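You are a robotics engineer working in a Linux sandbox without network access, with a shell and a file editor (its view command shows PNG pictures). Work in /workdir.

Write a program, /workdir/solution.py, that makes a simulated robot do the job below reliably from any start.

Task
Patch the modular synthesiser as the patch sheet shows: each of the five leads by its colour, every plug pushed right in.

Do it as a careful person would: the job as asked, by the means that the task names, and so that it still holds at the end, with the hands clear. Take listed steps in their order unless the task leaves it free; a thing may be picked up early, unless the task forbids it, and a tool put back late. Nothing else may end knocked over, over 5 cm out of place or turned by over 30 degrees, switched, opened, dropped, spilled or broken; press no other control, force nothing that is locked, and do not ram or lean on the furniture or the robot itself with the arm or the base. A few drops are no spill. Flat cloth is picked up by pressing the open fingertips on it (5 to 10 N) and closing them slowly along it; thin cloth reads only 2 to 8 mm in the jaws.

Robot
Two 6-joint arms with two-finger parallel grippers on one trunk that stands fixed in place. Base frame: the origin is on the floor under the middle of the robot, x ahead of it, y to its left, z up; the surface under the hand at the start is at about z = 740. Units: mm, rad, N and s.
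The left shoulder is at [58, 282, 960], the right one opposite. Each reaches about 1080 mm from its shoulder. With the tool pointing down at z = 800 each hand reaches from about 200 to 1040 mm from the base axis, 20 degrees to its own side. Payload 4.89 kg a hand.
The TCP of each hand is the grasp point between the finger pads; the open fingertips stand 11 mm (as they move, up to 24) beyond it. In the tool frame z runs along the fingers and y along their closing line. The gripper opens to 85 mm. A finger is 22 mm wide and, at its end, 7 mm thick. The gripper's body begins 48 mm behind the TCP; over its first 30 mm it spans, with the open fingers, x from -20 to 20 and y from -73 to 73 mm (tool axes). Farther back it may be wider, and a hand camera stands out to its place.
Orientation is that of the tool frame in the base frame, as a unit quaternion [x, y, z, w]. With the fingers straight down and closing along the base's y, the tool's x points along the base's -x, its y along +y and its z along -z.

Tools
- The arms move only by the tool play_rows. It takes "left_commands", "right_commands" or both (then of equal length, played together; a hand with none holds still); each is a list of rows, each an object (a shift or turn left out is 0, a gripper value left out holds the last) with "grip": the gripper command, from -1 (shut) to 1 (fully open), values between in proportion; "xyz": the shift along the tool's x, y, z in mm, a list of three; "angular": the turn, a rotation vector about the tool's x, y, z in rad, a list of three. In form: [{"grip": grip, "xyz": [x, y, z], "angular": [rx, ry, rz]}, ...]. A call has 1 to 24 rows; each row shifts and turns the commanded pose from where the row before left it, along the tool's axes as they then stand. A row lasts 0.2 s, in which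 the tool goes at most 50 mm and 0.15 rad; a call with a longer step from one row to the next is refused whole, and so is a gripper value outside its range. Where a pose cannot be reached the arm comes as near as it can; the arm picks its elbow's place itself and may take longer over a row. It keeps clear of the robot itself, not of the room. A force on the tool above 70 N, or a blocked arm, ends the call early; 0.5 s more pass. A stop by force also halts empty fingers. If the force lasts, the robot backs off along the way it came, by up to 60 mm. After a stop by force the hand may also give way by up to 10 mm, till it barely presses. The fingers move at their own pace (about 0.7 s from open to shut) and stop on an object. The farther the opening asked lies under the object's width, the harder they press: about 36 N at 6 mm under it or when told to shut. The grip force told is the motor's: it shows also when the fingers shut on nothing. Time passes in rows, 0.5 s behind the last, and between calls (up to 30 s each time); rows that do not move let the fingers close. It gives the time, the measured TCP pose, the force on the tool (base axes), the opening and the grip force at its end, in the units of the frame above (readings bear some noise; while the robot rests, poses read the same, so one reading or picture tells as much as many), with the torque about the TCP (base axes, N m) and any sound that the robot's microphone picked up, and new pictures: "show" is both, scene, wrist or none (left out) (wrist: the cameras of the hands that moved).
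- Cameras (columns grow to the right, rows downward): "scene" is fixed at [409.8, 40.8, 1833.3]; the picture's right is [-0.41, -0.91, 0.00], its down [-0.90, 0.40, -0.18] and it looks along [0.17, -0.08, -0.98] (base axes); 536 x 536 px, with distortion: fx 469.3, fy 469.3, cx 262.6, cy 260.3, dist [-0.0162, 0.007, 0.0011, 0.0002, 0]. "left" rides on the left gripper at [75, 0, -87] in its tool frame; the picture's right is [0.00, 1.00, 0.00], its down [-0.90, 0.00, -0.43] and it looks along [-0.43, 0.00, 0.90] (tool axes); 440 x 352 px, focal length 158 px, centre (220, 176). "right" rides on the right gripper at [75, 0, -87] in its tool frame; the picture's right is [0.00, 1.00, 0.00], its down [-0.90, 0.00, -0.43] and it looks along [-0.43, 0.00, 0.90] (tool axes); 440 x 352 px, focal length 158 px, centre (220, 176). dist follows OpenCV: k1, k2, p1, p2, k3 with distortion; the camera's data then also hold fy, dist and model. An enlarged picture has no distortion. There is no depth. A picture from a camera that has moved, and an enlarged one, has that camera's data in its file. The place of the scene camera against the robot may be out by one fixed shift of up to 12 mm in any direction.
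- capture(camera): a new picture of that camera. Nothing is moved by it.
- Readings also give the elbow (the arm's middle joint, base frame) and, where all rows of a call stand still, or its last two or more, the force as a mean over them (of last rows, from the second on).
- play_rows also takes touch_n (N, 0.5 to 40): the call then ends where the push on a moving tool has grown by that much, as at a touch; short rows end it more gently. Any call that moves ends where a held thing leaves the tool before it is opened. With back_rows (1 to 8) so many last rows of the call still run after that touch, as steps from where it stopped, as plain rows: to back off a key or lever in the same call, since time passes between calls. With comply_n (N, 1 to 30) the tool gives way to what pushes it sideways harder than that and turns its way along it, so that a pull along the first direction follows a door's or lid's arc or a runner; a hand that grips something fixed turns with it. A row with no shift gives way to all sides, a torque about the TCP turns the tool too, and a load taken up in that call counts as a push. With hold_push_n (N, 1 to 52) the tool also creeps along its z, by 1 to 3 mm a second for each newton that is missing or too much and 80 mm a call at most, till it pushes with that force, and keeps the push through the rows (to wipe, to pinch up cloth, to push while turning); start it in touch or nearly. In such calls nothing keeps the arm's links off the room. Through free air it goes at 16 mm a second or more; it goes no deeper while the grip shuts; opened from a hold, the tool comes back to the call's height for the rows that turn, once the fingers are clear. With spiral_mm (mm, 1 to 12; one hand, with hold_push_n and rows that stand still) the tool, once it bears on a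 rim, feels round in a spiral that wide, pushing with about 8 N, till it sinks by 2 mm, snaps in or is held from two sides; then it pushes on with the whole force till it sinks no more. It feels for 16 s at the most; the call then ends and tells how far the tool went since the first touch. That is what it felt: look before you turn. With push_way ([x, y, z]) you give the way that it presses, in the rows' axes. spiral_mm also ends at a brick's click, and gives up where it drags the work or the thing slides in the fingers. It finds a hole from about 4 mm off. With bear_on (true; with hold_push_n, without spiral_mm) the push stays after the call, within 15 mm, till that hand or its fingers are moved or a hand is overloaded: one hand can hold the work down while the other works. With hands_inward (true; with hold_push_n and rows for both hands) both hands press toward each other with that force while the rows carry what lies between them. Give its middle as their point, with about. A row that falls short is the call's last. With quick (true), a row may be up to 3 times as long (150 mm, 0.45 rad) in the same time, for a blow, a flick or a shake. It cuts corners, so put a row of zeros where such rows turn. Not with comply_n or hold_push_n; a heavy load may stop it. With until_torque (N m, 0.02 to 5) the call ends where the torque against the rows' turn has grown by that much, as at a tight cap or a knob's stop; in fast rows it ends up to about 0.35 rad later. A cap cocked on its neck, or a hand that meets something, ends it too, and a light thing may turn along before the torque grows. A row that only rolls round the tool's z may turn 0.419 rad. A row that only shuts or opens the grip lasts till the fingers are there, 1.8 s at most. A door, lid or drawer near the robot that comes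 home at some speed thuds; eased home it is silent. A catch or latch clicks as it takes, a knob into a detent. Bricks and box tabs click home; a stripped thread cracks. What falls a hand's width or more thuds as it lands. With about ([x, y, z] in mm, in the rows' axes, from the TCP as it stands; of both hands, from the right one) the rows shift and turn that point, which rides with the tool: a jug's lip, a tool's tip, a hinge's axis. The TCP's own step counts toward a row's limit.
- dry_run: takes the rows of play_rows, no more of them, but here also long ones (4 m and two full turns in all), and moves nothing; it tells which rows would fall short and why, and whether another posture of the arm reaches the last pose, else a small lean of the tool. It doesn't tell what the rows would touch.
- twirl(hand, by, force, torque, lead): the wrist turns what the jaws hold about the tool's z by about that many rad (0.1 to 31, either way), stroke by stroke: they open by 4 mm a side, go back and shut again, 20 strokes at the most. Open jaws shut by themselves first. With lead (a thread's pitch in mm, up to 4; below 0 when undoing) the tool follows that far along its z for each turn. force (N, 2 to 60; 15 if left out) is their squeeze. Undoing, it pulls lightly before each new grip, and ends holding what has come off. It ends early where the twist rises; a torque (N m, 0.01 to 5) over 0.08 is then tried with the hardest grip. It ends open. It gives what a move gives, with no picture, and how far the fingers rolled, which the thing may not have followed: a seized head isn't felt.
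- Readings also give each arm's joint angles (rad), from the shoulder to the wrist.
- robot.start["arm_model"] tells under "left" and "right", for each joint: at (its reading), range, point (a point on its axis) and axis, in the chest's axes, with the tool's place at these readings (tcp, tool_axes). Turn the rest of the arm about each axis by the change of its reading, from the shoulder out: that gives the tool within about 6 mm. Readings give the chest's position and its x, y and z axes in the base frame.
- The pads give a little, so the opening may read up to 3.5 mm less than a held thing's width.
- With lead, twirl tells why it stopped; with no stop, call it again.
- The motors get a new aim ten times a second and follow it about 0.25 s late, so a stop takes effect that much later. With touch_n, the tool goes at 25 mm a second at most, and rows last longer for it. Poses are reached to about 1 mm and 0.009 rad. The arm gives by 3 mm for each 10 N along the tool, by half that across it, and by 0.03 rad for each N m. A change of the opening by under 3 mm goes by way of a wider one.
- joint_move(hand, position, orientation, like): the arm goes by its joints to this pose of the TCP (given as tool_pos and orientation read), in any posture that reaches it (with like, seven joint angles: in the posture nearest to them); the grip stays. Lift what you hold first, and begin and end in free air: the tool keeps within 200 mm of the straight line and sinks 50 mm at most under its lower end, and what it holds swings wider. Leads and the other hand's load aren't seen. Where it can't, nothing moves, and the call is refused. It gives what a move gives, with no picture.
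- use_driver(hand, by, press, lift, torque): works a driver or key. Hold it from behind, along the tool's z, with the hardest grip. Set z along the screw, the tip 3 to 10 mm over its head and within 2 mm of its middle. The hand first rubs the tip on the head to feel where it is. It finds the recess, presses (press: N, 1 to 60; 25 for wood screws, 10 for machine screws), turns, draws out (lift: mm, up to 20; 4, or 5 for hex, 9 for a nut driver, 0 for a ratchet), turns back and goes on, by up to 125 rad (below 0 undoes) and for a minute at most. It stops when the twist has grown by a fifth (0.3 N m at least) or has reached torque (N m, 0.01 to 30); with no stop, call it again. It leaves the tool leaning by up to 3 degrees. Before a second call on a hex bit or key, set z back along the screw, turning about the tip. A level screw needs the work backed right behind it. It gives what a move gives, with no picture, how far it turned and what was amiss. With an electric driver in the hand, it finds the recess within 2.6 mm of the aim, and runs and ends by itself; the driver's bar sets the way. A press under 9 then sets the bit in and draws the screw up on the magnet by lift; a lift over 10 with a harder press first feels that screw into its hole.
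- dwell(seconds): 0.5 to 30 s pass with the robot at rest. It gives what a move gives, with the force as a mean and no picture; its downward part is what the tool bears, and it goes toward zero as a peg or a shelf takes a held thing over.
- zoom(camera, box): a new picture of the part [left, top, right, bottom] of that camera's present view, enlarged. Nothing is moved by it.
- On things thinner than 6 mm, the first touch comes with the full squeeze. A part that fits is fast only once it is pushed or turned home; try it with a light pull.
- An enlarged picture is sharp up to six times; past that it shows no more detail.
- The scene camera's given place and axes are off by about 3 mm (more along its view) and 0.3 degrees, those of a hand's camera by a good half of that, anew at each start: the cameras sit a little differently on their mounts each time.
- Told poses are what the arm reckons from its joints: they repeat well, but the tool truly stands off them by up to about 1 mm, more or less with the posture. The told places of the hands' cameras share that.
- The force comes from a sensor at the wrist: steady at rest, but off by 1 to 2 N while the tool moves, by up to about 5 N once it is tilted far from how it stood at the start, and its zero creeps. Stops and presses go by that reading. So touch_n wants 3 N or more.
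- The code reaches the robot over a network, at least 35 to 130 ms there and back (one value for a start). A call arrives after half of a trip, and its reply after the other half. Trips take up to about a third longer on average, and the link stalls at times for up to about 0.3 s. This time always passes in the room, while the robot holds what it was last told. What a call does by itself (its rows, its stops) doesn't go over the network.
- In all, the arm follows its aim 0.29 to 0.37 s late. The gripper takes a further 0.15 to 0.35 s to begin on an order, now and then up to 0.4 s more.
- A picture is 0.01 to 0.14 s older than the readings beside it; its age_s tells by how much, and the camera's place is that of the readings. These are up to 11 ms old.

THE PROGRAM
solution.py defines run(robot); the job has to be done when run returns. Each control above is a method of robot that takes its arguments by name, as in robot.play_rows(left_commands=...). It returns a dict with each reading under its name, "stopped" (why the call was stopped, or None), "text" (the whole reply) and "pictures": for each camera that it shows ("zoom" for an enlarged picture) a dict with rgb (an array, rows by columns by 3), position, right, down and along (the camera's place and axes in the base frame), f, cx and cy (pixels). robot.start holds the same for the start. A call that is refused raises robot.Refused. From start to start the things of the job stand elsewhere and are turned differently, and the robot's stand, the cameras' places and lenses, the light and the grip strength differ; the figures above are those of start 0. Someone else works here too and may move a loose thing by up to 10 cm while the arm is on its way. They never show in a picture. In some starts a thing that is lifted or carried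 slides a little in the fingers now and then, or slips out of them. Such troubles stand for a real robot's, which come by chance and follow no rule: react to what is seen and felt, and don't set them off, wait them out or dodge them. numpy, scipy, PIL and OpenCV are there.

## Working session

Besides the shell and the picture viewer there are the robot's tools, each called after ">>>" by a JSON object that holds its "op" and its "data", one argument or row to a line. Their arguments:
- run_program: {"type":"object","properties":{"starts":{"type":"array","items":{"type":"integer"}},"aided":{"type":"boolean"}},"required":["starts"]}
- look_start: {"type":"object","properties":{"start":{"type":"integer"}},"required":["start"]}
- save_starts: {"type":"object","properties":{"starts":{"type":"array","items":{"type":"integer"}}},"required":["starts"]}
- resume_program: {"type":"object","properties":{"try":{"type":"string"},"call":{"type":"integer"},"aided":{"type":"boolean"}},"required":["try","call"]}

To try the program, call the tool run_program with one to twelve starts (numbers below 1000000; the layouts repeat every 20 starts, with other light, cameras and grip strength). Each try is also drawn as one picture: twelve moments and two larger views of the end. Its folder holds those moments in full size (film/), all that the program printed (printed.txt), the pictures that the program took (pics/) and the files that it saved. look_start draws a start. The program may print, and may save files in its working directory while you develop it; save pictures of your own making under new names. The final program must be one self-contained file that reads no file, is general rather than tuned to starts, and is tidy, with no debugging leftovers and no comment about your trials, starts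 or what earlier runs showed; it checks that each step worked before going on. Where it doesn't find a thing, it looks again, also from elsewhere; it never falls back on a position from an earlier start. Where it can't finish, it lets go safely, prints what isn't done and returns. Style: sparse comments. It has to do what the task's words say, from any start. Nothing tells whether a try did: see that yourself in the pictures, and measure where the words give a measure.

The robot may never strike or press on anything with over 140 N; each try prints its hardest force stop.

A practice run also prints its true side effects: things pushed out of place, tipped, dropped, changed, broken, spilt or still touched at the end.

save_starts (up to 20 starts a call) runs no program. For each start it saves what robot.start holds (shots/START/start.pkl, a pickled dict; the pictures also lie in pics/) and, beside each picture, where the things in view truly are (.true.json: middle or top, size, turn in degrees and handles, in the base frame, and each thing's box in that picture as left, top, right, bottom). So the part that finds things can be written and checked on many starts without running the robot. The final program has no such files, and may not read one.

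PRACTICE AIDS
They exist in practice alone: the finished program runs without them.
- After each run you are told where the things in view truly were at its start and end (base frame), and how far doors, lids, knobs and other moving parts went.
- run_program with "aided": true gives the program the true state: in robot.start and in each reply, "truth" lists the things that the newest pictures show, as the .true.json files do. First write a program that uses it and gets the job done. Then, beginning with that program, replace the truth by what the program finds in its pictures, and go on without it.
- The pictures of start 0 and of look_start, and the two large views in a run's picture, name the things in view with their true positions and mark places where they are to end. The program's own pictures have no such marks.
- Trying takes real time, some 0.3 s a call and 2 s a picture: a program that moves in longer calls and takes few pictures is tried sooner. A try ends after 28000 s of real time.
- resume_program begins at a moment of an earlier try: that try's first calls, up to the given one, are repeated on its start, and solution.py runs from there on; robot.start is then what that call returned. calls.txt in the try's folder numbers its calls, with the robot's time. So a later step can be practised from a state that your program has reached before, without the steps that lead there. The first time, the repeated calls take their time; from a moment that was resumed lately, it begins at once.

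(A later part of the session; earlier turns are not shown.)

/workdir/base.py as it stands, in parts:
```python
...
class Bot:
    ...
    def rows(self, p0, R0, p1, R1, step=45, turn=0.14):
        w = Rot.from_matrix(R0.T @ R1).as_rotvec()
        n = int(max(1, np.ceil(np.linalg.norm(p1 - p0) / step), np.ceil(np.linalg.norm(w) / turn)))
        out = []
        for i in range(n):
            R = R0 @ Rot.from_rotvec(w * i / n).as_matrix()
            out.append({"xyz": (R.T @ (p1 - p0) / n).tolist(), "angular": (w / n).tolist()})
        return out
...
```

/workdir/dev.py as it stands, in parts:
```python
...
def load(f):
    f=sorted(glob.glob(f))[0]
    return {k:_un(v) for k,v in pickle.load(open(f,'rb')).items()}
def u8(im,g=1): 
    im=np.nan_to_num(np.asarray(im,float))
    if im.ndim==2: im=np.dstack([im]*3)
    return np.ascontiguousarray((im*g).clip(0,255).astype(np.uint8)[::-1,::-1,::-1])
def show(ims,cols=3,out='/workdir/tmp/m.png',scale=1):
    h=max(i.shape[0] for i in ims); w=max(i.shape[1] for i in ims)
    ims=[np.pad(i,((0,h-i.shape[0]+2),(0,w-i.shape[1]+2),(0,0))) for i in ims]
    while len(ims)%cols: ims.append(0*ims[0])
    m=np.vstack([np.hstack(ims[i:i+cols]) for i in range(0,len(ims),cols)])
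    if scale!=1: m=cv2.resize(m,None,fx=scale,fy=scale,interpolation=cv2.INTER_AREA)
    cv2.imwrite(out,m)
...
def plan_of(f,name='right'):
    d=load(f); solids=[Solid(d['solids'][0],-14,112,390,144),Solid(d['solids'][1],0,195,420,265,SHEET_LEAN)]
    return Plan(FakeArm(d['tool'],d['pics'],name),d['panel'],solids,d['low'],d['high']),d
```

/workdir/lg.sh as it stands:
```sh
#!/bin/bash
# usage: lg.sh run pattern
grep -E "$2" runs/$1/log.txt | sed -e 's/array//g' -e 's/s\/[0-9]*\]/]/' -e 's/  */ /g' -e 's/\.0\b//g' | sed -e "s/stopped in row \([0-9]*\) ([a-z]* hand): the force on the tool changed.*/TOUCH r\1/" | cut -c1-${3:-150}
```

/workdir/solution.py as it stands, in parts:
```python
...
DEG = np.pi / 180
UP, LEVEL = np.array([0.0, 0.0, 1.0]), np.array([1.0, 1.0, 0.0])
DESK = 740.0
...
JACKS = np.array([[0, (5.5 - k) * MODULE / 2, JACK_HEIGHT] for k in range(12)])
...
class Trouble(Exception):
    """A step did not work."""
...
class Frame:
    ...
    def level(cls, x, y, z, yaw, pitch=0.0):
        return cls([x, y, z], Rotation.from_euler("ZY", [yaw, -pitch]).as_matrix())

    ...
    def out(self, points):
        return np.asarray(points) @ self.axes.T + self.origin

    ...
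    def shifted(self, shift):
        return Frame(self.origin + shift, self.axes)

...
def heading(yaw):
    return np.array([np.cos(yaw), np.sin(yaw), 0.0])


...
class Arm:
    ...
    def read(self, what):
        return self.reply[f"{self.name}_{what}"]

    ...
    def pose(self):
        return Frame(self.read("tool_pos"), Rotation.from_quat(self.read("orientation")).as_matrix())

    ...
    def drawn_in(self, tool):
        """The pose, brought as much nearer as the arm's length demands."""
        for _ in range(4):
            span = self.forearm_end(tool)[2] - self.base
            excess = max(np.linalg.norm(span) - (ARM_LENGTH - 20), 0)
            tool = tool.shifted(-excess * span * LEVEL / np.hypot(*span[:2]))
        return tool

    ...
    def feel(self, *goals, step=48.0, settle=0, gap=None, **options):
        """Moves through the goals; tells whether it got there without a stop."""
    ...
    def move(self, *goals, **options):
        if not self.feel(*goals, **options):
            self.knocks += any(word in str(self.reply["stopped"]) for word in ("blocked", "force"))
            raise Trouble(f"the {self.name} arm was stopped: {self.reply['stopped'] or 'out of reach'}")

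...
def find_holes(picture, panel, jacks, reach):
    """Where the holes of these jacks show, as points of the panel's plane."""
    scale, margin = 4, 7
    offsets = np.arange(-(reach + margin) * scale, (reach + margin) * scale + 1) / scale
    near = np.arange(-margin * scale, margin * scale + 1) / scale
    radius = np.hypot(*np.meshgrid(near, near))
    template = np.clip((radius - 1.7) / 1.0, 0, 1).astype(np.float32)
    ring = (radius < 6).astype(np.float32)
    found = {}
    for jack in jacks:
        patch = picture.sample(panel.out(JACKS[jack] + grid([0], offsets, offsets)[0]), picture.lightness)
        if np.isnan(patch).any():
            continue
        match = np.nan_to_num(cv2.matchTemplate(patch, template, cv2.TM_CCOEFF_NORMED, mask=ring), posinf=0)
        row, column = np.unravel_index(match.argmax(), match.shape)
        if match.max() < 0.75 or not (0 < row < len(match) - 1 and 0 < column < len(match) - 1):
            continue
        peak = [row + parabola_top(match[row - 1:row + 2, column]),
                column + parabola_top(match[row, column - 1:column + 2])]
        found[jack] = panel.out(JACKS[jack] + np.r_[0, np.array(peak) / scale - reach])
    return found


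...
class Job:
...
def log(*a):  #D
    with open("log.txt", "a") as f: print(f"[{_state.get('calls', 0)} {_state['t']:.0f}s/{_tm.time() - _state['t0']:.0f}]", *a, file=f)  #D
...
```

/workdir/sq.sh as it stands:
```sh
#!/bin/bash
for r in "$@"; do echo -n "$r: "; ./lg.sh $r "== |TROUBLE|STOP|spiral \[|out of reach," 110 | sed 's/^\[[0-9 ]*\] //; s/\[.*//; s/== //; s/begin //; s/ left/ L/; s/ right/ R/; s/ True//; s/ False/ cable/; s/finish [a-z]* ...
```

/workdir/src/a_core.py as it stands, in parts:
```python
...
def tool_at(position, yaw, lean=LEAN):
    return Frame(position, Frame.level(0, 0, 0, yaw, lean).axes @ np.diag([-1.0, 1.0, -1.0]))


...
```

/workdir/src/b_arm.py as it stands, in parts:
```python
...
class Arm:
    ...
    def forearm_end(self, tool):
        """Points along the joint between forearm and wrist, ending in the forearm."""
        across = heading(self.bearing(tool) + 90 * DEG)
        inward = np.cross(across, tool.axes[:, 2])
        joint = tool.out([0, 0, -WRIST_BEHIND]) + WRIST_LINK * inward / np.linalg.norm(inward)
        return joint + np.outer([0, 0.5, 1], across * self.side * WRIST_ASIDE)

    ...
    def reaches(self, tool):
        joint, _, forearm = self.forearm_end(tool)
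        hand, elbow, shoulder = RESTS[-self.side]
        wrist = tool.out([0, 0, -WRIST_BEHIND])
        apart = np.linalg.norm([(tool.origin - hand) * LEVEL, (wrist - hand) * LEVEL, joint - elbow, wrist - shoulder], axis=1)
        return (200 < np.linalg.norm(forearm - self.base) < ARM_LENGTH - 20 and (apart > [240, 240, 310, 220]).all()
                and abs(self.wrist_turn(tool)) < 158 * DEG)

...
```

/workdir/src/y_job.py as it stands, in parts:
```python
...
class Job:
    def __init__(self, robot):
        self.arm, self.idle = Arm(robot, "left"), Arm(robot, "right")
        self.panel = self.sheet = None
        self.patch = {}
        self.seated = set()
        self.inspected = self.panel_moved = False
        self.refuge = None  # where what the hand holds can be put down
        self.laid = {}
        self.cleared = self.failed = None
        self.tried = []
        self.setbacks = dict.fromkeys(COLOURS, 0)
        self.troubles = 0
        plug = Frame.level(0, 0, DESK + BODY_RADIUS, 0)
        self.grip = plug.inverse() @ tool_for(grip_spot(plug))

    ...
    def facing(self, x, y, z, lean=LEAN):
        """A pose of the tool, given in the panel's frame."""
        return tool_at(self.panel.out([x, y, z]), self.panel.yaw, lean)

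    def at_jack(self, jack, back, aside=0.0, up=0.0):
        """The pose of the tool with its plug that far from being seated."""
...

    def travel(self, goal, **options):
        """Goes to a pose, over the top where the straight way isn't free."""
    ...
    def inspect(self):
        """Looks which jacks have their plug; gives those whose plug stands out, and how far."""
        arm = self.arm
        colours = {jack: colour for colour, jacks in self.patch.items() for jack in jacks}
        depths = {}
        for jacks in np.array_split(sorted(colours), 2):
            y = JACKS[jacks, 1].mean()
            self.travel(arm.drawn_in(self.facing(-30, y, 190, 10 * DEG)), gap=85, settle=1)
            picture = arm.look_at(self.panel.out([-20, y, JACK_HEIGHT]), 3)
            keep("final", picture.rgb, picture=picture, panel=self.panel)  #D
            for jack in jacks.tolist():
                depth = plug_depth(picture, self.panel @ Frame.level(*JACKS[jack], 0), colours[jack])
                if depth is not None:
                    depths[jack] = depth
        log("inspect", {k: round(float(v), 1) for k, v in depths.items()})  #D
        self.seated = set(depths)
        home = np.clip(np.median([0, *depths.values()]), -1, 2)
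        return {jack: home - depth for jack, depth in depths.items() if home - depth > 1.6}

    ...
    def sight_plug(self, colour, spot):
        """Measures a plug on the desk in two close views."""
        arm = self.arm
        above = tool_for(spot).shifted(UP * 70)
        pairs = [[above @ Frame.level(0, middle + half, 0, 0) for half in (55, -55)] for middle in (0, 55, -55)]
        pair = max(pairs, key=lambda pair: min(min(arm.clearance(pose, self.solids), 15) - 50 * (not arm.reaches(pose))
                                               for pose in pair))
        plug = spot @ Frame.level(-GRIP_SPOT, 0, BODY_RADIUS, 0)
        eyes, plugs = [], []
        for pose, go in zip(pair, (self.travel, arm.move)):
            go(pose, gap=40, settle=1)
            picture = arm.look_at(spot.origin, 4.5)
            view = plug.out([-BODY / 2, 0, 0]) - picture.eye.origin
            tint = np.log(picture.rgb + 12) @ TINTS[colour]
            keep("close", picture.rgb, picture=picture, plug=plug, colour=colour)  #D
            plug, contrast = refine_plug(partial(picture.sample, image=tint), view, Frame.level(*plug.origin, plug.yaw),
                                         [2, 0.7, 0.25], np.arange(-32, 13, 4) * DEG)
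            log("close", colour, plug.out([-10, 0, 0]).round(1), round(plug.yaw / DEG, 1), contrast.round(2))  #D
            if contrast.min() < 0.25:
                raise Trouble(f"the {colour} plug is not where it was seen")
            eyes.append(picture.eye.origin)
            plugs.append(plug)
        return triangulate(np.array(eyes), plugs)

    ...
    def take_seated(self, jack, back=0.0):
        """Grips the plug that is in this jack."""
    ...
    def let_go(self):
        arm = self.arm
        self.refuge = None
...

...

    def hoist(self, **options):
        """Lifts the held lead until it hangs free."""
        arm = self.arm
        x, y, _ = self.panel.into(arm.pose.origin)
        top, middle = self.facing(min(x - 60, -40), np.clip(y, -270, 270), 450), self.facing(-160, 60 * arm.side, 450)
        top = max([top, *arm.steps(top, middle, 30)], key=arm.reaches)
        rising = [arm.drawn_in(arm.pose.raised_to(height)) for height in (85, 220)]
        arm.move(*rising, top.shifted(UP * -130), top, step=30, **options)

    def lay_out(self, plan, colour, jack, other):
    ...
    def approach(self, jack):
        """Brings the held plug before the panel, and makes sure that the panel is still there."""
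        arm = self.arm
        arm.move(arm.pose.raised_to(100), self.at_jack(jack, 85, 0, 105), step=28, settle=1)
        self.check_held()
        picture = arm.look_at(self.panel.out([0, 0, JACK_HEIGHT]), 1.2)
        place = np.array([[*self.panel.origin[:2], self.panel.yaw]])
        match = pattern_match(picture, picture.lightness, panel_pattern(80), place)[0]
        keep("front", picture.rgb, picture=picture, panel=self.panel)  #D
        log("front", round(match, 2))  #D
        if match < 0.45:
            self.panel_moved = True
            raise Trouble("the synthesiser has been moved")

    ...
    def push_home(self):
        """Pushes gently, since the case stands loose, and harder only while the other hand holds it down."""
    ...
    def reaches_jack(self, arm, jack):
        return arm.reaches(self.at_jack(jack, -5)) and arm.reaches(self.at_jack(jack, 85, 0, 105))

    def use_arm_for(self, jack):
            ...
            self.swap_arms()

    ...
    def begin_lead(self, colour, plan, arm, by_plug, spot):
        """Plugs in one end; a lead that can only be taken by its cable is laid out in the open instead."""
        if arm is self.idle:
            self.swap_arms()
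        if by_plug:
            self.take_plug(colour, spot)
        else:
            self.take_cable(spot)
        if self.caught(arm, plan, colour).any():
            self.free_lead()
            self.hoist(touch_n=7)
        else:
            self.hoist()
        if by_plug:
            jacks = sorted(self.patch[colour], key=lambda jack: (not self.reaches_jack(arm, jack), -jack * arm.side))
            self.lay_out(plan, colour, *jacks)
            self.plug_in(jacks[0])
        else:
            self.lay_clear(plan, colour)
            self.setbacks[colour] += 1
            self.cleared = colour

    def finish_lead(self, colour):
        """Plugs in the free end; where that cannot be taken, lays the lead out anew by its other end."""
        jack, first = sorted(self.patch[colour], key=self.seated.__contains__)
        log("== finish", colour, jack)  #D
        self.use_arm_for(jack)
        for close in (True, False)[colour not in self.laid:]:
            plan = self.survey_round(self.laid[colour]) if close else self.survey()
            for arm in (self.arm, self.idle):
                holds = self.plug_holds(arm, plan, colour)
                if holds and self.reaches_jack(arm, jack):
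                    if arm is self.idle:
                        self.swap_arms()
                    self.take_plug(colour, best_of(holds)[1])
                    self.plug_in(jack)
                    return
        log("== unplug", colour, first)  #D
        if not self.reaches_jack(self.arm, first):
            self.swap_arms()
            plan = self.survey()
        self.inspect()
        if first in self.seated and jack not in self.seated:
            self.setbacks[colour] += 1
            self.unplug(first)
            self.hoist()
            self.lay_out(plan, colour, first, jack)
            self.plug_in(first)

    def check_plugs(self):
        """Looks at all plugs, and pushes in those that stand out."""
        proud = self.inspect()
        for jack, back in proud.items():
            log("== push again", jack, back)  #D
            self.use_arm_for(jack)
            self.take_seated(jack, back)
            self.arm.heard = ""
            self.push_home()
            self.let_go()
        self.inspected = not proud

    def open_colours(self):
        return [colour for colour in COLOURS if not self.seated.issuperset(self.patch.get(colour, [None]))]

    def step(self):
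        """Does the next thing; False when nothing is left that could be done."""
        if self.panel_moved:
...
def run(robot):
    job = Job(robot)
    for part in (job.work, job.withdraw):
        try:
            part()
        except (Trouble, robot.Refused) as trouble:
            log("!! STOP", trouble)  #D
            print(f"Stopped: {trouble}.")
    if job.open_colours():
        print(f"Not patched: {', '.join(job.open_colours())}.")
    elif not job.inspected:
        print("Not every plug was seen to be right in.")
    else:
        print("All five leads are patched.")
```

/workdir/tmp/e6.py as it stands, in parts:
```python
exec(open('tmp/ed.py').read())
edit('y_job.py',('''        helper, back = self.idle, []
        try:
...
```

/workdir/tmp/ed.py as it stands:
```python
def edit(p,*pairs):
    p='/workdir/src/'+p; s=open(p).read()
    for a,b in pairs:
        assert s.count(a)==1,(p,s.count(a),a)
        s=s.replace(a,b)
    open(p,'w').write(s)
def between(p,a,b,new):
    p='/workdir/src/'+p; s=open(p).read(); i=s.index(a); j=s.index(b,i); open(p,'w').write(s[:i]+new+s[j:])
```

```bash
cd /workdir; ./sq.sh 022_start{101,202,304,406,512,615,717,818}; cat > tmp/fault_tail.py <<'E'

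_play = Arm.play
_rng = {}
def play(self, rows, **options):
    rng = _rng.setdefault("r", np.random.default_rng(int(self.robot.start["pictures"]["left"]["rgb"].sum())))
    held = 1 < self.gap < 11.5 and self.read("grip_force") > 10
    if held and len(rows) >= 4 and not options and _rng.get("drops", 0) < 4 and rng.random() < 0.09:
        k = int(rng.integers(1, len(rows)))
        _rng["drops"] = _rng.get("drops", 0) + 1
        _play(self, rows[:k]); _play(self, [{"grip": -0.4}]); _play(self, [{"grip": -1}])
        log("== DROP", round(self.pose.origin[2] - DESK))
        self.reply = dict(self.reply, stopped="the held thing left the tool")
        return False
    return _play(self, rows, **options)
Arm.play = play
_sight = Job.sight_plug
def sight(self, colour, spot):
    plug, rng = _sight(self, colour, spot), _rng["r"]
    if rng.random() < 0.25 and _rng.get("slides", 0) < 3:
        _rng["slides"] = _rng.get("slides", 0) + 1
        dx, dp = rng.uniform(-7, 7), rng.uniform(-12, 0)
        log("== SLIDE", round(dx, 1), round(dp))
        return plug @ Frame.level(dx, 0, 0, 0, dp * DEG)
    return plug
Job.sight_plug = sight
E
cat src/*.py tmp/fault_tail.py > solution.py
```

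```text
022_start101: green L 8.5 |f1|red L 8.3 |f5|unplug red 6|f5|yellow L 6.2 |f0|blue R 5.4 |spiral |f8|unplug blue 3|f8|white R cable 3.5 |white R 11.4 |f9|
022_start202: green L 8.3 |f1|blue R 8.6 |f8|spiral |white R 8.5 |f9|spiral |yellow L 7.4 |f0|red L cable 3.4 |red L 11.5 |f5|
022_start304: green L 8.3 |f1|red L 5.5 |f5|blue R 8.5 |f8|white R 5.4 |f9|unplug white 7|f9|yellow L 6.9 |f0|
022_start406: green L 8.3 |f1|red L 7.6 |f5|white R 8.5 |spiral |f9|blue R 5.3 |f8|spiral |yellow R 4 |f2|
022_start512: green L 8.4 |f1|red L 7.6 |f5|yellow L 5.5 |f0|blue R 8.4 |f8|white R 8.1 |f9|
022_start615: green L 8.5 |f1|red L cable 3.5 |red L 11.4 |f5|blue R 8.5 |f8|white R 8.3 |f9|unplug white 7|f9|yellow L 6.2 |f0|
022_start717: green L 8.4 |f1|spiral |red L 7.4 |f5|white R 8.5 |spiral |f9|blue R 8.4 |f8|yellow R 5.2 |f2|
022_start818: green L 8.3 |f1|red L cable 3.6 |red L 11.6 |f5|yellow L cable 0.5 |yellow L 5.5 |f0|unplug yellow 2|f0|blue R 8.6 |f8|white R 7.5 |f9|unplug white 7|f9|
```

>>> {"op": "run_program", "data": {
  "starts": [40,43,46,53,57,59],
  "aided": true
}}

```text
start 40: the program ran to its end; ended at 680 s after 568 calls; force stops 0; side effects: none; picture: runs/023_start40/film.png
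truly, at the start (base frame, mm): yellow patch lead middle [543.0, -167.0, 742.0]; yellow patch plug middle [647.0, -121.0, 745.0], turned 104.0 degrees; yellow patch plug middle [657.0, -157.0, 745.0], turned 104.0 degrees; green patch lead middle [644.0, 392.0, 742.0]; green patch plug middle [754.0, 366.0, 745.0], turned 68.0 degrees; green patch plug middle [740.0, 331.0, 745.0], turned 68.0 degrees; blue patch lead middle [594.0, -343.0, 742.0]; blue patch plug middle [704.0, -374.0, 745.0], turned 65.0 degrees; blue patch plug middle [688.0, -408.0, 745.0], turned 65.0 degrees; red patch lead middle [538.0, 253.0, 742.0]; red patch plug middle [641.0, 302.0, 745.0], turned 106.0 degrees; red patch plug middle [651.0, 265.0, 745.0], turned 106.0 degrees; white patch lead middle [740.0, -215.0, 742.0]; white patch plug middle [843.0, -265.0, 745.0], turned 54.0 degrees; white patch plug middle [821.0, -296.0, 745.0], turned 54.0 degrees
truly, at the end (base frame, mm): yellow patch lead middle [604.0, 158.0, 767.0]; yellow patch plug middle [714.0, 134.0, 782.0], turned 96.0 degrees; yellow patch plug middle [708.0, 195.0, 782.0], turned -85.0 degrees; green patch lead middle [608.0, 107.0, 761.0]; green patch plug middle [711.0, 164.0, 782.0], turned 96.0 degrees; green patch plug middle [720.0, 73.0, 782.0], turned 96.0 degrees; blue patch lead middle [631.0, 20.0, 769.0]; blue patch plug middle [717.0, 103.0, 782.0], turned -84.0 degrees; blue patch plug middle [732.0, -48.0, 782.0], turned -85.0 degrees; red patch lead middle [616.0, 22.0, 762.0]; red patch plug middle [726.0, 13.0, 782.0], turned -84.0 degrees; red patch plug middle [723.0, 43.0, 782.0], turned -84.0 degrees; white patch lead middle [626.0, -49.0, 767.0]; white patch plug middle [729.0, -18.0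, 782.0], turned -84.0 degrees; white patch plug middle [736.0, -78.0, 782.0], turned 98.0 degrees
Trying again: the left arm was stopped: the held thing left the tool.
Trying again: the grip is lost, the fingers stand at 0.0 mm.
Trying again: the right arm was stopped: the held thing left the tool.
Trying again: the left arm was stopped: the held thing left the tool.
Trying again: the grip is lost, the fingers stand at 0.0 mm.
Trying again: the left arm was stopped: the held thing left the tool.
All five leads are patched.

start 43: the program ran to its end; ended at 682 s after 594 calls; force stops 0; side effects: none; picture: runs/023_start43/film.png
truly, at the start (base frame, mm): yellow patch lead middle [615.0, -141.0, 742.0]; yellow patch plug middle [714.0, -133.0, 745.0], turned 109.0 degrees; yellow patch plug middle [727.0, -169.0, 745.0], turned 109.0 degrees; green patch lead middle [520.0, 536.0, 742.0]; green patch plug middle [627.0, 496.0, 745.0], turned 60.0 degrees; green patch plug middle [608.0, 463.0, 745.0], turned 60.0 degrees; blue patch lead middle [539.0, -216.0, 745.0]; blue patch plug middle [645.0, -261.0, 745.0], turned 58.0 degrees; blue patch plug middle [621.0, -292.0, 745.0], turned 56.0 degrees; red patch lead middle [507.0, 407.0, 742.0]; red patch plug middle [620.0, 399.0, 745.0], turned 76.0 degrees; red patch plug middle [611.0, 362.0, 745.0], turned 76.0 degrees; white patch lead middle [554.0, -241.0, 743.0]; white patch plug middle [637.0, -162.0, 746.0], turned 122.0 degrees; white patch plug middle [659.0, -196.0, 745.0], turned 124.0 degrees; modular synthesiser middle [632.0, 129.0, 812.0], turned -80.0 degrees
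truly, at the end (base frame, mm): yellow patch lead middle [446.0, 267.0, 760.0]; yellow patch plug middle [544.0, 283.0, 782.0], turned 100.0 degrees; yellow patch plug middle [554.0, 223.0, 782.0], turned 100.0 degrees; green patch lead middle [459.0, 186.0, 762.0]; green patch plug middle [566.0, 163.0, 782.0], turned 100.0 degrees; green patch plug middle [550.0, 254.0, 782.0], turned 100.0 degrees; blue patch lead middle [471.0, 101.0, 763.0]; blue patch plug middle [560.0, 193.0, 782.0], turned 100.0 degrees; blue patch plug middle [587.0, 43.0, 782.0], turned 100.0 degrees; red patch lead middle [471.0, 94.0, 759.0]; red patch plug middle [576.0, 104.0, 782.0], turned 100.0 degrees; red patch plug middle [571.0, 133.0, 782.0], turned 100.0 degrees; white patch lead middle [484.0, 31.0, 760.0]; white patch plug middle [591.0, 13.0, 782.0], turned 100.0 degrees; white patch plug middle [582.0, 73.0, 782.0], turned 100.0 degrees; red mixer knob middle [490.0, 665.0, 749.0], turned -156.0 degrees
Trying again: the left arm was stopped: the held thing left the tool.
Trying again: the right arm was stopped: the held thing left the tool.
Trying again: the right arm was stopped: the held thing left the tool.
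Trying again: the right arm was stopped: the held thing left the tool.
All five leads are patched.

start 46: the program ran to its end; ended at 644 s after 618 calls; force stops 0; side effects: none; picture: runs/023_start46/film.png
truly, at the start (base frame, mm): yellow patch lead middle [609.0, -226.0, 742.0]; yellow patch plug middle [720.0, -205.0, 745.0], turned 94.0 degrees; yellow patch plug middle [723.0, -243.0, 745.0], turned 94.0 degrees; green patch lead middle [443.0, 398.0, 742.0]; green patch plug middle [554.0, 373.0, 745.0], turned 67.0 degrees; green patch plug middle [539.0, 337.0, 745.0], turned 67.0 degrees; blue patch lead middle [573.0, -442.0, 742.0]; blue patch plug middle [672.0, -386.0, 745.0], turned 110.0 degrees; blue patch plug middle [685.0, -422.0, 745.0], turned 110.0 degrees; red patch lead middle [583.0, 297.0, 742.0]; red patch plug middle [698.0, 297.0, 745.0], turned 78.0 degrees; red patch plug middle [690.0, 260.0, 745.0], turned 78.0 degrees; white patch lead middle [432.0, -293.0, 742.0]; white patch plug middle [539.0, -255.0, 745.0], turned 100.0 degrees; white patch plug middle [546.0, -292.0, 745.0], turned 100.0 degrees; modular synthesiser middle [646.0, 24.0, 812.0], turned -87.0 degrees
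truly, at the end (base frame, mm): yellow patch lead middle [472.0, 150.0, 767.0]; yellow patch plug middle [581.0, 128.0, 782.0], turned -87.0 degrees; yellow patch plug middle [577.0, 189.0, 782.0], turned 93.0 degrees; green patch lead middle [473.0, 104.0, 765.0]; green patch plug middle [584.0, 67.0, 782.0], turned -87.0 degrees; green patch plug middle [579.0, 158.0, 782.0], turned -86.0 degrees; blue patch lead middle [481.0, 17.0, 766.0]; blue patch plug middle [582.0, 97.0, 782.0], turned 93.0 degrees; blue patch plug middle [590.0, -55.0, 782.0], turned 93.0 degrees; red patch lead middle [480.0, 36.0, 764.0]; red patch plug middle [587.0, 6.0, 782.0], turned -87.0 degrees; red patch plug middle [585.0, 36.0, 782.0], turned -87.0 degrees; white patch lead middle [484.0, -60.0, 766.0]; white patch plug middle [592.0, -85.0, 782.0], turned -86.0 degrees; white patch plug middle [588.0, -25.0, 782.0], turned 93.0 degrees; red mixer knob middle [490.0, 565.0, 749.0], turned -156.0 degrees
Trying again: the left arm was stopped: stopped in row 3 (left hand): the held thing left the tool; the commanded pose is now the measured one.
Trying again: the left arm was stopped: the held thing left the tool.
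Trying again: the left arm was stopped: the held thing left the tool.
Trying again: the red plug cannot be gripped as it lies.
Trying again: the left arm was stopped: the held thing left the tool.
Trying again: the grip is lost, the fingers stand at 0.0 mm.
Trying again: the left arm was stopped: the held thing left the tool.
All five leads are patched.

start 53: the program ran to its end; ended at 844 s after 715 calls; force stops 0; side effects: none; picture: runs/023_start53/film.png
truly, at the start (base frame, mm): yellow patch lead middle [507.0, -144.0, 742.0]; yellow patch plug middle [621.0, -137.0, 745.0], turned 84.0 degrees; yellow patch plug middle [616.0, -175.0, 745.0], turned 84.0 degrees; green patch lead middle [501.0, 366.0, 742.0]; green patch plug middle [579.0, 449.0, 745.0], turned 127.0 degrees; green patch plug middle [602.0, 418.0, 745.0], turned 127.0 degrees; blue patch lead middle [453.0, -359.0, 742.0]; blue patch plug middle [553.0, -305.0, 745.0], turned 109.0 degrees; blue patch plug middle [566.0, -341.0, 745.0], turned 109.0 degrees; red patch lead middle [655.0, 368.0, 742.0]; red patch plug middle [761.0, 336.0, 745.0], turned 64.0 degrees; white patch lead middle [550.0, -261.0, 742.0]; white patch plug middle [654.0, -215.0, 745.0], turned 105.0 degrees; white patch plug middle [663.0, -251.0, 745.0], turned 105.0 degrees; modular synthesiser middle [640.0, 82.0, 812.0], turned -91.0 degrees; patch sheet middle [843.0, -47.0, 873.0], turned -94.0 degrees
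truly, at the end (base frame, mm): yellow patch lead middle [473.0, 215.0, 763.0]; yellow patch plug middle [582.0, 189.0, 782.0], turned -90.0 degrees; yellow patch plug middle [582.0, 250.0, 782.0], turned -91.0 degrees; green patch lead middle [481.0, 173.0, 763.0]; green patch plug middle [581.0, 128.0, 782.0], turned 89.0 degrees; green patch plug middle [582.0, 220.0, 782.0], turned 90.0 degrees; blue patch lead middle [476.0, 83.0, 762.0]; blue patch plug middle [581.0, 159.0, 782.0], turned 89.0 degrees; blue patch plug middle [580.0, 6.0, 782.0], turned 89.0 degrees; red patch lead middle [479.0, 89.0, 764.0]; red patch plug middle [580.0, 67.0, 782.0], turned 89.0 degrees; red patch plug middle [581.0, 98.0, 782.0], turned 92.0 degrees; white patch lead middle [471.0, 9.0, 760.0]; white patch plug middle [580.0, 37.0, 782.0], turned 89.0 degrees; white patch plug middle [579.0, -24.0, 782.0], turned 89.0 degrees; red mixer knob middle [490.0, 615.0, 749.0], turned -156.0 degrees
Trying again: the left arm was stopped: the held thing left the tool.
Trying again: the left arm was stopped: the held thing left the tool.
Trying again: the left arm was stopped: the held thing left the tool.
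Trying again: the right arm was stopped: the held thing left the tool.
Trying again: the grip is lost, the fingers stand at 0.0 mm.
Trying again: the plug did not snap into jack 4.
All five leads are patched.

start 57: the program ran to its end; ended at 730 s after 625 calls; force stops 0; side effects: none; picture: runs/023_start57/film.png
truly, at the start (base frame, mm): yellow patch lead middle [759.0, -284.0, 742.0]; yellow patch plug middle [872.0, -268.0, 745.0], turned 88.0 degrees; yellow patch plug middle [871.0, -306.0, 745.0], turned 88.0 degrees; green patch lead middle [779.0, 368.0, 742.0]; green patch plug middle [890.0, 343.0, 745.0], turned 68.0 degrees; green patch plug middle [876.0, 308.0, 745.0], turned 68.0 degrees; blue patch lead middle [611.0, -446.0, 742.0]; blue patch plug middle [722.0, -418.0, 745.0], turned 95.0 degrees; blue patch plug middle [725.0, -456.0, 745.0], turned 95.0 degrees; red patch lead middle [594.0, 212.0, 742.0]; red patch plug middle [701.0, 252.0, 745.0], turned 101.0 degrees; red patch plug middle [708.0, 214.0, 745.0], turned 101.0 degrees; white patch lead middle [692.0, -346.0, 742.0]; white patch plug middle [804.0, -327.0, 745.0], turned 90.0 degrees; white patch plug middle [804.0, -365.0, 745.0], turned 90.0 degrees; modular synthesiser middle [749.0, -21.0, 812.0], turned -94.0 degrees
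truly, at the end (base frame, mm): yellow patch lead middle [597.0, 134.0, 761.0]; yellow patch plug middle [699.0, 90.0, 782.0], turned 86.0 degrees; yellow patch plug middle [703.0, 150.0, 782.0], turned 86.0 degrees; green patch lead middle [598.0, 78.0, 760.0]; green patch plug middle [694.0, 29.0, 782.0], turned 86.0 degrees; green patch plug middle [701.0, 120.0, 782.0], turned 86.0 degrees; blue patch lead middle [601.0, -11.0, 774.0]; blue patch plug middle [696.0, 59.0, 782.0], turned 86.0 degrees; blue patch plug middle [686.0, -93.0, 782.0], turned -96.0 degrees; red patch lead middle [583.0, -30.0, 775.0]; red patch plug middle [690.0, -32.0, 782.0], turned -95.0 degrees; red patch plug middle [692.0, -2.0, 782.0], turned 86.0 degrees; white patch lead middle [579.0, -86.0, 768.0]; white patch plug middle [684.0, -123.0, 782.0], turned -94.0 degrees; white patch plug middle [688.0, -63.0, 782.0], turned 86.0 degrees
Trying again: the grip is lost, the fingers stand at 0.0 mm.
Trying again: the left arm was stopped: the held thing left the tool.
Trying again: the right arm was stopped: the held thing left the tool.
Trying again: the right arm was stopped: the held thing left the tool.
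Trying again: the left arm was stopped: out of reach.
Trying again: the left arm was stopped: the held thing left the tool.
Trying again: something lies under the fingers.
All five leads are patched.

start 59: the program ran to its end; ended at 775 s after 674 calls; force stops 0; side effects: none; picture: runs/023_start59/film.png
truly, at the start (base frame, mm): yellow patch lead middle [539.0, -116.0, 742.0]; yellow patch plug middle [651.0, -141.0, 745.0], turned 68.0 degrees; yellow patch plug middle [636.0, -176.0, 745.0], turned 68.0 degrees; green patch lead middle [600.0, 426.0, 742.0]; green patch plug middle [714.0, 431.0, 745.0], turned 83.0 degrees; green patch plug middle [709.0, 393.0, 745.0], turned 83.0 degrees; blue patch lead middle [647.0, -323.0, 742.0]; blue patch plug middle [760.0, -308.0, 745.0], turned 88.0 degrees; blue patch plug middle [759.0, -346.0, 745.0], turned 88.0 degrees; red patch lead middle [611.0, 280.0, 742.0]; red patch plug middle [710.0, 337.0, 745.0], turned 110.0 degrees; red patch plug middle [723.0, 301.0, 745.0], turned 110.0 degrees; white patch lead middle [641.0, -204.0, 742.0]; white patch plug middle [755.0, -216.0, 745.0], turned 72.0 degrees; white patch plug middle [743.0, -252.0, 745.0], turned 72.0 degrees; modular synthesiser middle [764.0, 74.0, 812.0], turned -90.0 degrees
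truly, at the end (base frame, mm): yellow patch lead middle [603.0, 200.0, 759.0]; yellow patch plug middle [705.0, 181.0, 782.0], turned 90.0 degrees; yellow patch plug middle [705.0, 242.0, 782.0], turned 90.0 degrees; green patch lead middle [597.0, 174.0, 760.0]; green patch plug middle [704.0, 211.0, 782.0], turned 89.0 degrees; green patch plug middle [703.0, 120.0, 782.0], turned 89.0 degrees; blue patch lead middle [602.0, 64.0, 762.0]; blue patch plug middle [705.0, 150.0, 782.0], turned 90.0 degrees; blue patch plug middle [704.0, -2.0, 782.0], turned 90.0 degrees; red patch lead middle [599.0, 90.0, 764.0]; red patch plug middle [705.0, 59.0, 782.0], turned -91.0 degrees; red patch plug middle [704.0, 89.0, 782.0], turned 91.0 degrees; white patch lead middle [600.0, 8.0, 768.0]; white patch plug middle [704.0, -33.0, 782.0], turned -90.0 degrees; white patch plug middle [704.0, 28.0, 782.0], turned 90.0 degrees
Trying again: the grip is lost, the fingers stand at 0.0 mm.
Trying again: the left arm was stopped: the held thing left the tool.
Trying again: the left arm was stopped: the held thing left the tool.
Trying again: the right arm was stopped: the held thing left the tool.
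Trying again: the grip is lost, the fingers stand at 0.0 mm.
Trying again: the right arm was stopped: the held thing left the tool.
Trying again: the grip is lost, the fingers stand at 0.0 mm.
All five leads are patched.
```

```bash
cd /workdir; ./sq.sh 023_start{53,57} | sed 's/!! TROUBLE the [a-z]* arm was stopped: the held thing left the tool|//g'; ./lg.sh 023_start57 "." 260 | grep -B6 -A2 "TROUBLE.*out of reach" | grep -v keep; cat > tmp/v6.py <<'E'
exec(open('dev.py').read())
import re
ims=[]
for r in sys.argv[1:]:
    L=open(f'runs/{r}/log.txt').read().splitlines()
    for i,l in enumerate(L):
        if '== unplug' in l:
            j=max(k for k in range(i) if '== finish' in L[k])
            seg=L[j:i]; f=[s.split()[-1] for s in seg if '_plan' in s]
            print(r,l.split('==')[1],[re.sub(r'\s+',' ',s.split('hold')[1]) for s in seg if ' hold ' in s][:2],[s.split('] ',1)[1] for s in L[:j] if '] lay' in s][-1:])
            plan,d=plan_of(f'runs/{r}/{f[-1]}.pkl')
            x0,y0=(np.array([-400,-230 if d['high'][1]>400 else -400])-d['low']).astype(int)
            im=u8(plan.rgb[x0:x0+420,y0:y0+630]); im=(im*(110/im.mean())).clip(0,255).astype(np.uint8)
            cv2.putText(im,r[9:]+l.split('unplug')[1],(5,25),0,1,(0,255,255),2); ims.append(im)
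show(ims,3,scale=0.66)
E
python3 tmp/v6.py 022_start{101,304,615,818} 021_start23
```

```text
023_start53: green L 8.4 |f1|DROP 62|!! TROUBLE the L arm was stopped: the held thing left the tool|f1|unplug green 4|DROP 62|!! TROUBLE the L arm was stopped: the held thing left the tool|f1|unplug green 4|red L 7.3 |DROP 448|!! TROUBLE the L arm was stopped: the held thing left the tool|red R cable 1.7 |DROP 448|!! TROUBLE the R arm was stopped: the held thing L the tool|white R 8.5 |f9|yellow L cable 0.4 |yellow L 8.3 |f0|green L cable -1.7 |green L 7 |f1|SLIDE -6.1 -3|spiral |!! TROUBLE the grip is lost, the fingers stand at 0 mm|f1|spiral |blue R 8.4 |SLIDE 3.5 -8|!! TROUBLE the plug did not snap into jack 4|blue L 3.8 |f3|red L 0 |f5|spiral |
023_start57: green L 8.4 |SLIDE -6.5 -9|!! TROUBLE the grip is lost, the fingers stand at 0 mm|red L 7.4 |DROP 192|!! TROUBLE the L arm was stopped: the held thing left the tool|green L 7.9 |f1|SLIDE -3 -1|spiral |red R 7 |DROP 138|!! TROUBLE the R arm was stopped: the held thing L the tool|white R 8.5 |DROP 450|!! TROUBLE the R arm was stopped: the held thing L the tool|blue R 8.4 |f8|yellow R 5.2 |f2|white L 4.8 |. l 4 |!! TROUBLE the L arm was stopped: out of reach|red L 4.4 |SLIDE 3.5 -11|DROP 451|!! TROUBLE the L arm was stopped: the held thing left the tool|red R cable 0.9 |!! TROUBLE something lies under the fingers|white R 7.1 |f9|red L cable 1.1 |red L cable 5.1 |red L cable 4.4 |red L 8.4 |f5|
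[344 392] . r 8 [ 258.8 -599.1 979.3] -20 F [ 0.6 -0.3 -0.3] gap 85.3 
[345 395] . l 10 [379.8 249.7 988.5] 0 F [0.2 0.2 0.2] gap 84.8 
[346 398] . l 14 [ 389.3 -259.6 836.9] 75 F [ 0.7 -0.7 1.2] gap 40.5 
[347 398] close white [ 449.8 -261.6 745.8] 72.2 [0.69 0.63 0.87 0.96]
[348 400] . l 4 [ 488.1 -285.2 837.3] 75 F [ 0.4 -1.9 0.5] gap 40.5 ['left hand out of reach, approached as far as the arm can: row 3 (row 3: joint 3 at its end (1 is at the shoulder); short by 9 mm and 0 rad)']
[348 400] !! TROUBLE the left arm was stopped: out of reach
[349 404] . l 16 [ 655.1 187.1 1221. ] -4 F [ 0.6 -0.5 0.2] gap 85.3 
022_start101  unplug red 6 [' left [529. 218. 740.] room 8.5 clear 91 turn 136 True 0', ' right [529. 218. 740.] room 8.5 clear 91 turn 83 True 0'] ['lay 97 [445. 224. 742.]']
022_start101  unplug blue 3 [] ['lay 106 [514.  -7. 741.]']
022_start304  unplug white 7 [' right [ 521. -194. 740.] room 13.5 clear 115 turn -99 True 0', ' left [ 521. -194. 740.] room 13.5 clear 110 turn -37 True 0'] ['lay 104 [ 459. -139.  741.]']
022_start615  unplug white 7 [' right [ 584. -174. 740.] room 29.5 clear 5 turn -75 True 0', ' left [ 584. -174. 740.] room 29.5 clear 5 turn -14 True 0'] ['lay 104 [ 398. -201.  741.]']
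022_start818  unplug yellow 2 [] ['lay 106 [480. 340. 740.]']
022_start818  unplug white 7 [] ['lay 109 [ 443. -161.  740.]']
021_start23  unplug red 6 [' left [398. 204. 740.] room 8.5 clear 78 turn 140 True 0', ' right [398. 204. 740.] room 8.5 clear 78 turn 75 True 0'] ['lay 99 [348. 271. 740.]']
```

View /workdir/tmp/m.png

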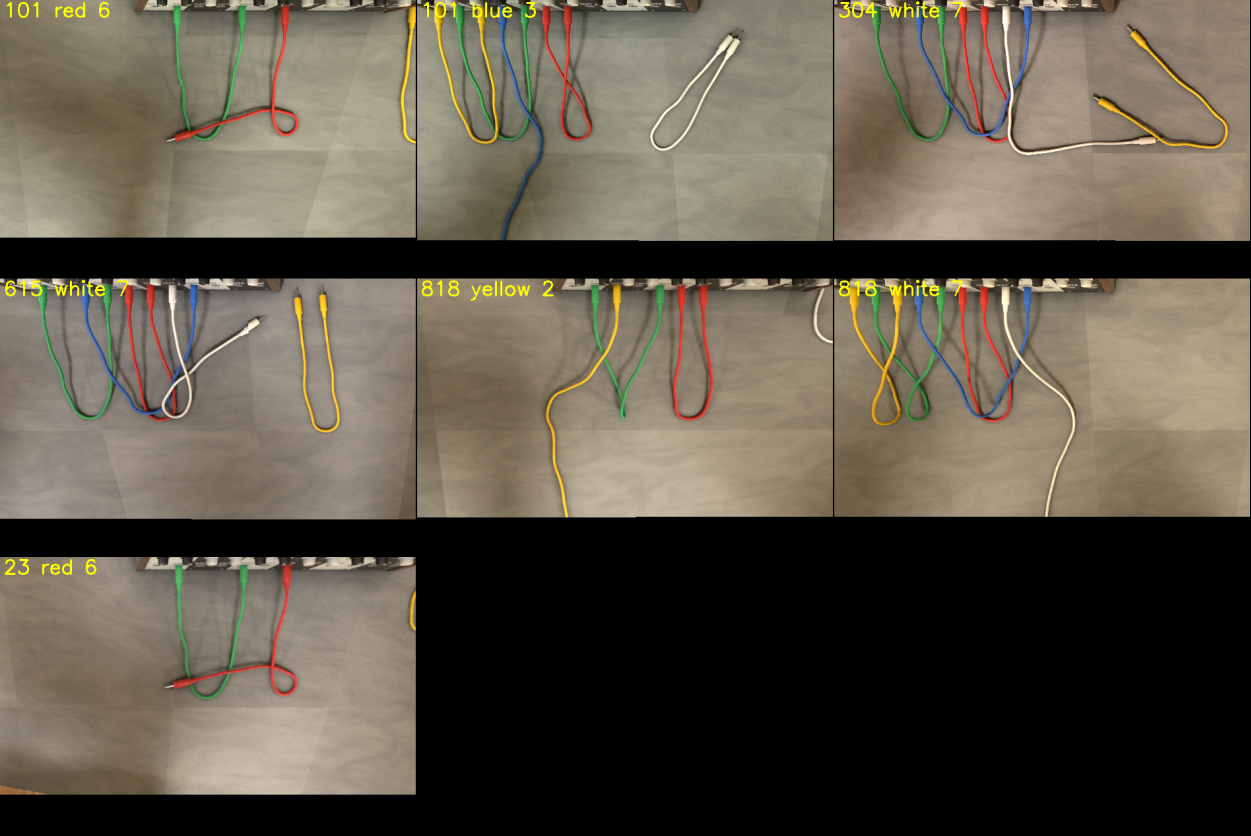

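```bash
cd /workdir && cat > tmp/v7.py <<'E'
exec(open('dev.py').read())
st=pickle.load(open('/workdir/shots/0/start.pkl','rb'))
class R: start=st
job=Job(R)
for a,t in ((job.arm,tool_at([488.1,-285.2,837.3],75*DEG)),(job.arm,tool_at([389.3,-259.6,837.3],75*DEG)),(job.arm,tool_at([496,-288,837.3],75*DEG)),(job.idle,tool_at([812.8,65,945],-1*DEG,0))):
    print(np.linalg.norm(a.forearm_end(t)[2]-a.base),a.reaches(t),a.base)
for n in (0,5,17):
    s=pickle.load(open(f'/workdir/shots/{n}/start.pkl','rb')); print(s['chest position'],s['chest axes'],s['arm_model']['left']['point'][0], s['left_tool_pos'], s['right_tool_pos'])
E
python3 tmp/v7.py; grep -h "out of reach," runs/0{19,2}*/log.txt | sed 's/.*(row [0-9]*: //' | cut -c1-50 | sort | uniq -c
```

```text
818.4356335681529 False [ 60.1 419.9 959.8]
757.5581957268322 False [ 60.1 419.9 959.8]
824.305525907009 False [ 60.1 419.9 959.8]
817.5966325911965 False [  60.1 -420.1  959.8]
[0.1, -0.1, 959.8] [[1.0, 0.0, 0.0], [0.0, 1.0, 0.0], [0.0, 0.0, 1.0]] [60.0, 420.0, 0.0] [633.1, 277.7, 1082.8] [553.1, -249.6, 1137.6]
[0.1, -0.0, 960.1] [[1.0, 0.0004, 0.0], [-0.0004, 1.0, 0.0], [0.0, 0.0, 1.0]] [60.0, 420.0, 0.0] [650.5, 278.5, 1072.9] [623.4, -311.1, 1079.0]
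[-0.1, -0.1, 959.9] [[1.0, 0.0, 0.0], [0.0, 1.0, 0.0], [0.0, 0.0, 1.0]] [60.0, 420.0, 0.0] [545.8, 126.7, 1122.0] [503.7, -246.0, 1152.9]
      2 joint 3 at its end (1 is at the shoulder); short b
      1 the arm would meet the other arm; short by 17.0 mm
      1 the arm would meet the other arm; short by 23.0 mm
      1 the arm would meet the other arm; short by 25.0 mm
      1 the arm would meet the other arm; short by 26.0 mm
      1 the arm would meet the other arm; short by 9.0 mm 
```

```bash
cd /workdir && cat > tmp/e7.py <<'E'
exec(open('tmp/ed.py').read())
edit('y_job.py',('go(pose, gap=40, settle=1)','go(arm.drawn_in(pose), gap=40, settle=1)'),
('self.at_jack(jack, 85, 0, 105), step=28','self.at_jack(jack, 88, 0, 112), step=28'),
('arm.reaches(self.at_jack(jack, 85, 0, 105))','arm.reaches(self.at_jack(jack, 88, 0, 112))'),
('''    def hoist(self, **options):
        """Lifts the held lead until it hangs free."""''','''    def hoist(self):
        """Lifts the held lead until it hangs free, stopping if it snags."""'''),
('''        arm.move(*rising, top.shifted(UP * -130), top, step=30, **options)
''','''        if not arm.feel(*rising, top.shifted(UP * -130), top, step=30, touch_n=7):
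            raise Trouble("the lead snagged or slipped as it was lifted")
'''),
('''            self.hoist(touch_n=7)
        else:
            self.hoist()
''','''        self.hoist()
'''),
('''        for jacks in np.array_split(sorted(colours), 2):
            y = JACKS[jacks, 1].mean()
            self.travel(arm.drawn_in(self.facing(-30, y, 190, 10 * DEG)), gap=85, settle=1)
''','''        for aside, half in product((0, 70, -70), np.array_split(sorted(colours), 2)):
            jacks = [jack for jack in half.tolist() if not aside or jack in self.seated - set(depths)]
            if not jacks:
                continue
            y = JACKS[jacks, 1].mean()
            self.travel(arm.drawn_in(self.facing(-30, y + aside, 190, 10 * DEG)), gap=85, settle=1)
'''),('for jack in jacks.tolist():','for jack in jacks:'),
('''        self.tried = []
''','''        self.proud = {}
        self.tried, self.pushed_again = [], []
'''),
('elif not job.inspected:','elif job.proud or not job.inspected:'))
between('y_job.py','    def check_plugs(self','    def open_colours(self','''    def check_plugs(self):
        """Looks at all plugs, and pushes in those that stand out."""
        self.proud = self.inspect()
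        jacks = [jack for jack in self.proud if self.pushed_again.count(jack) < 2]
        self.pushed_again += jacks
        self.inspected = not jacks
        for jack in jacks:
            log("== push again", jack, self.proud[jack])  #D
            self.use_arm_for(jack)
            self.take_seated(jack, self.proud[jack])
            self.arm.heard = ""
            try:
                self.push_home()
            finally:
                self.let_go()

''')
E
python3 tmp/e7.py; cat > tmp/move_tail.py <<'E'

_rng = {}
_take = Job.take_plug
def take(self, colour, spot):
    rng = _rng.setdefault("r", np.random.default_rng(int(self.arm.robot.start["pictures"]["left"]["rgb"].sum())))
    _take(self, colour, spot)
    if rng.random() < 0.3 and _rng.get("n", 0) < 3:
        _rng["n"] = _rng.get("n", 0) + 1
        d = heading(rng.uniform(0, 6.3)) * rng.uniform(10, 100); a = rng.uniform(-6, 6)
        log("== MOVED", *d.round()[:2], round(a))
        self.panel = self.panel @ Frame.level(*d, a * DEG)
Job.take_plug = take
_home = Job.push_home
def home(self):
    if _rng["r"].random() < 0.15 and _rng.get("h", 0) < 1:
        _rng["h"] = 1; log("== HALF")
        return True
    return _home(self)
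Job.push_home = home
E
cat src/*.py tmp/move_tail.py > solution.py
```

```text
(no output)
```

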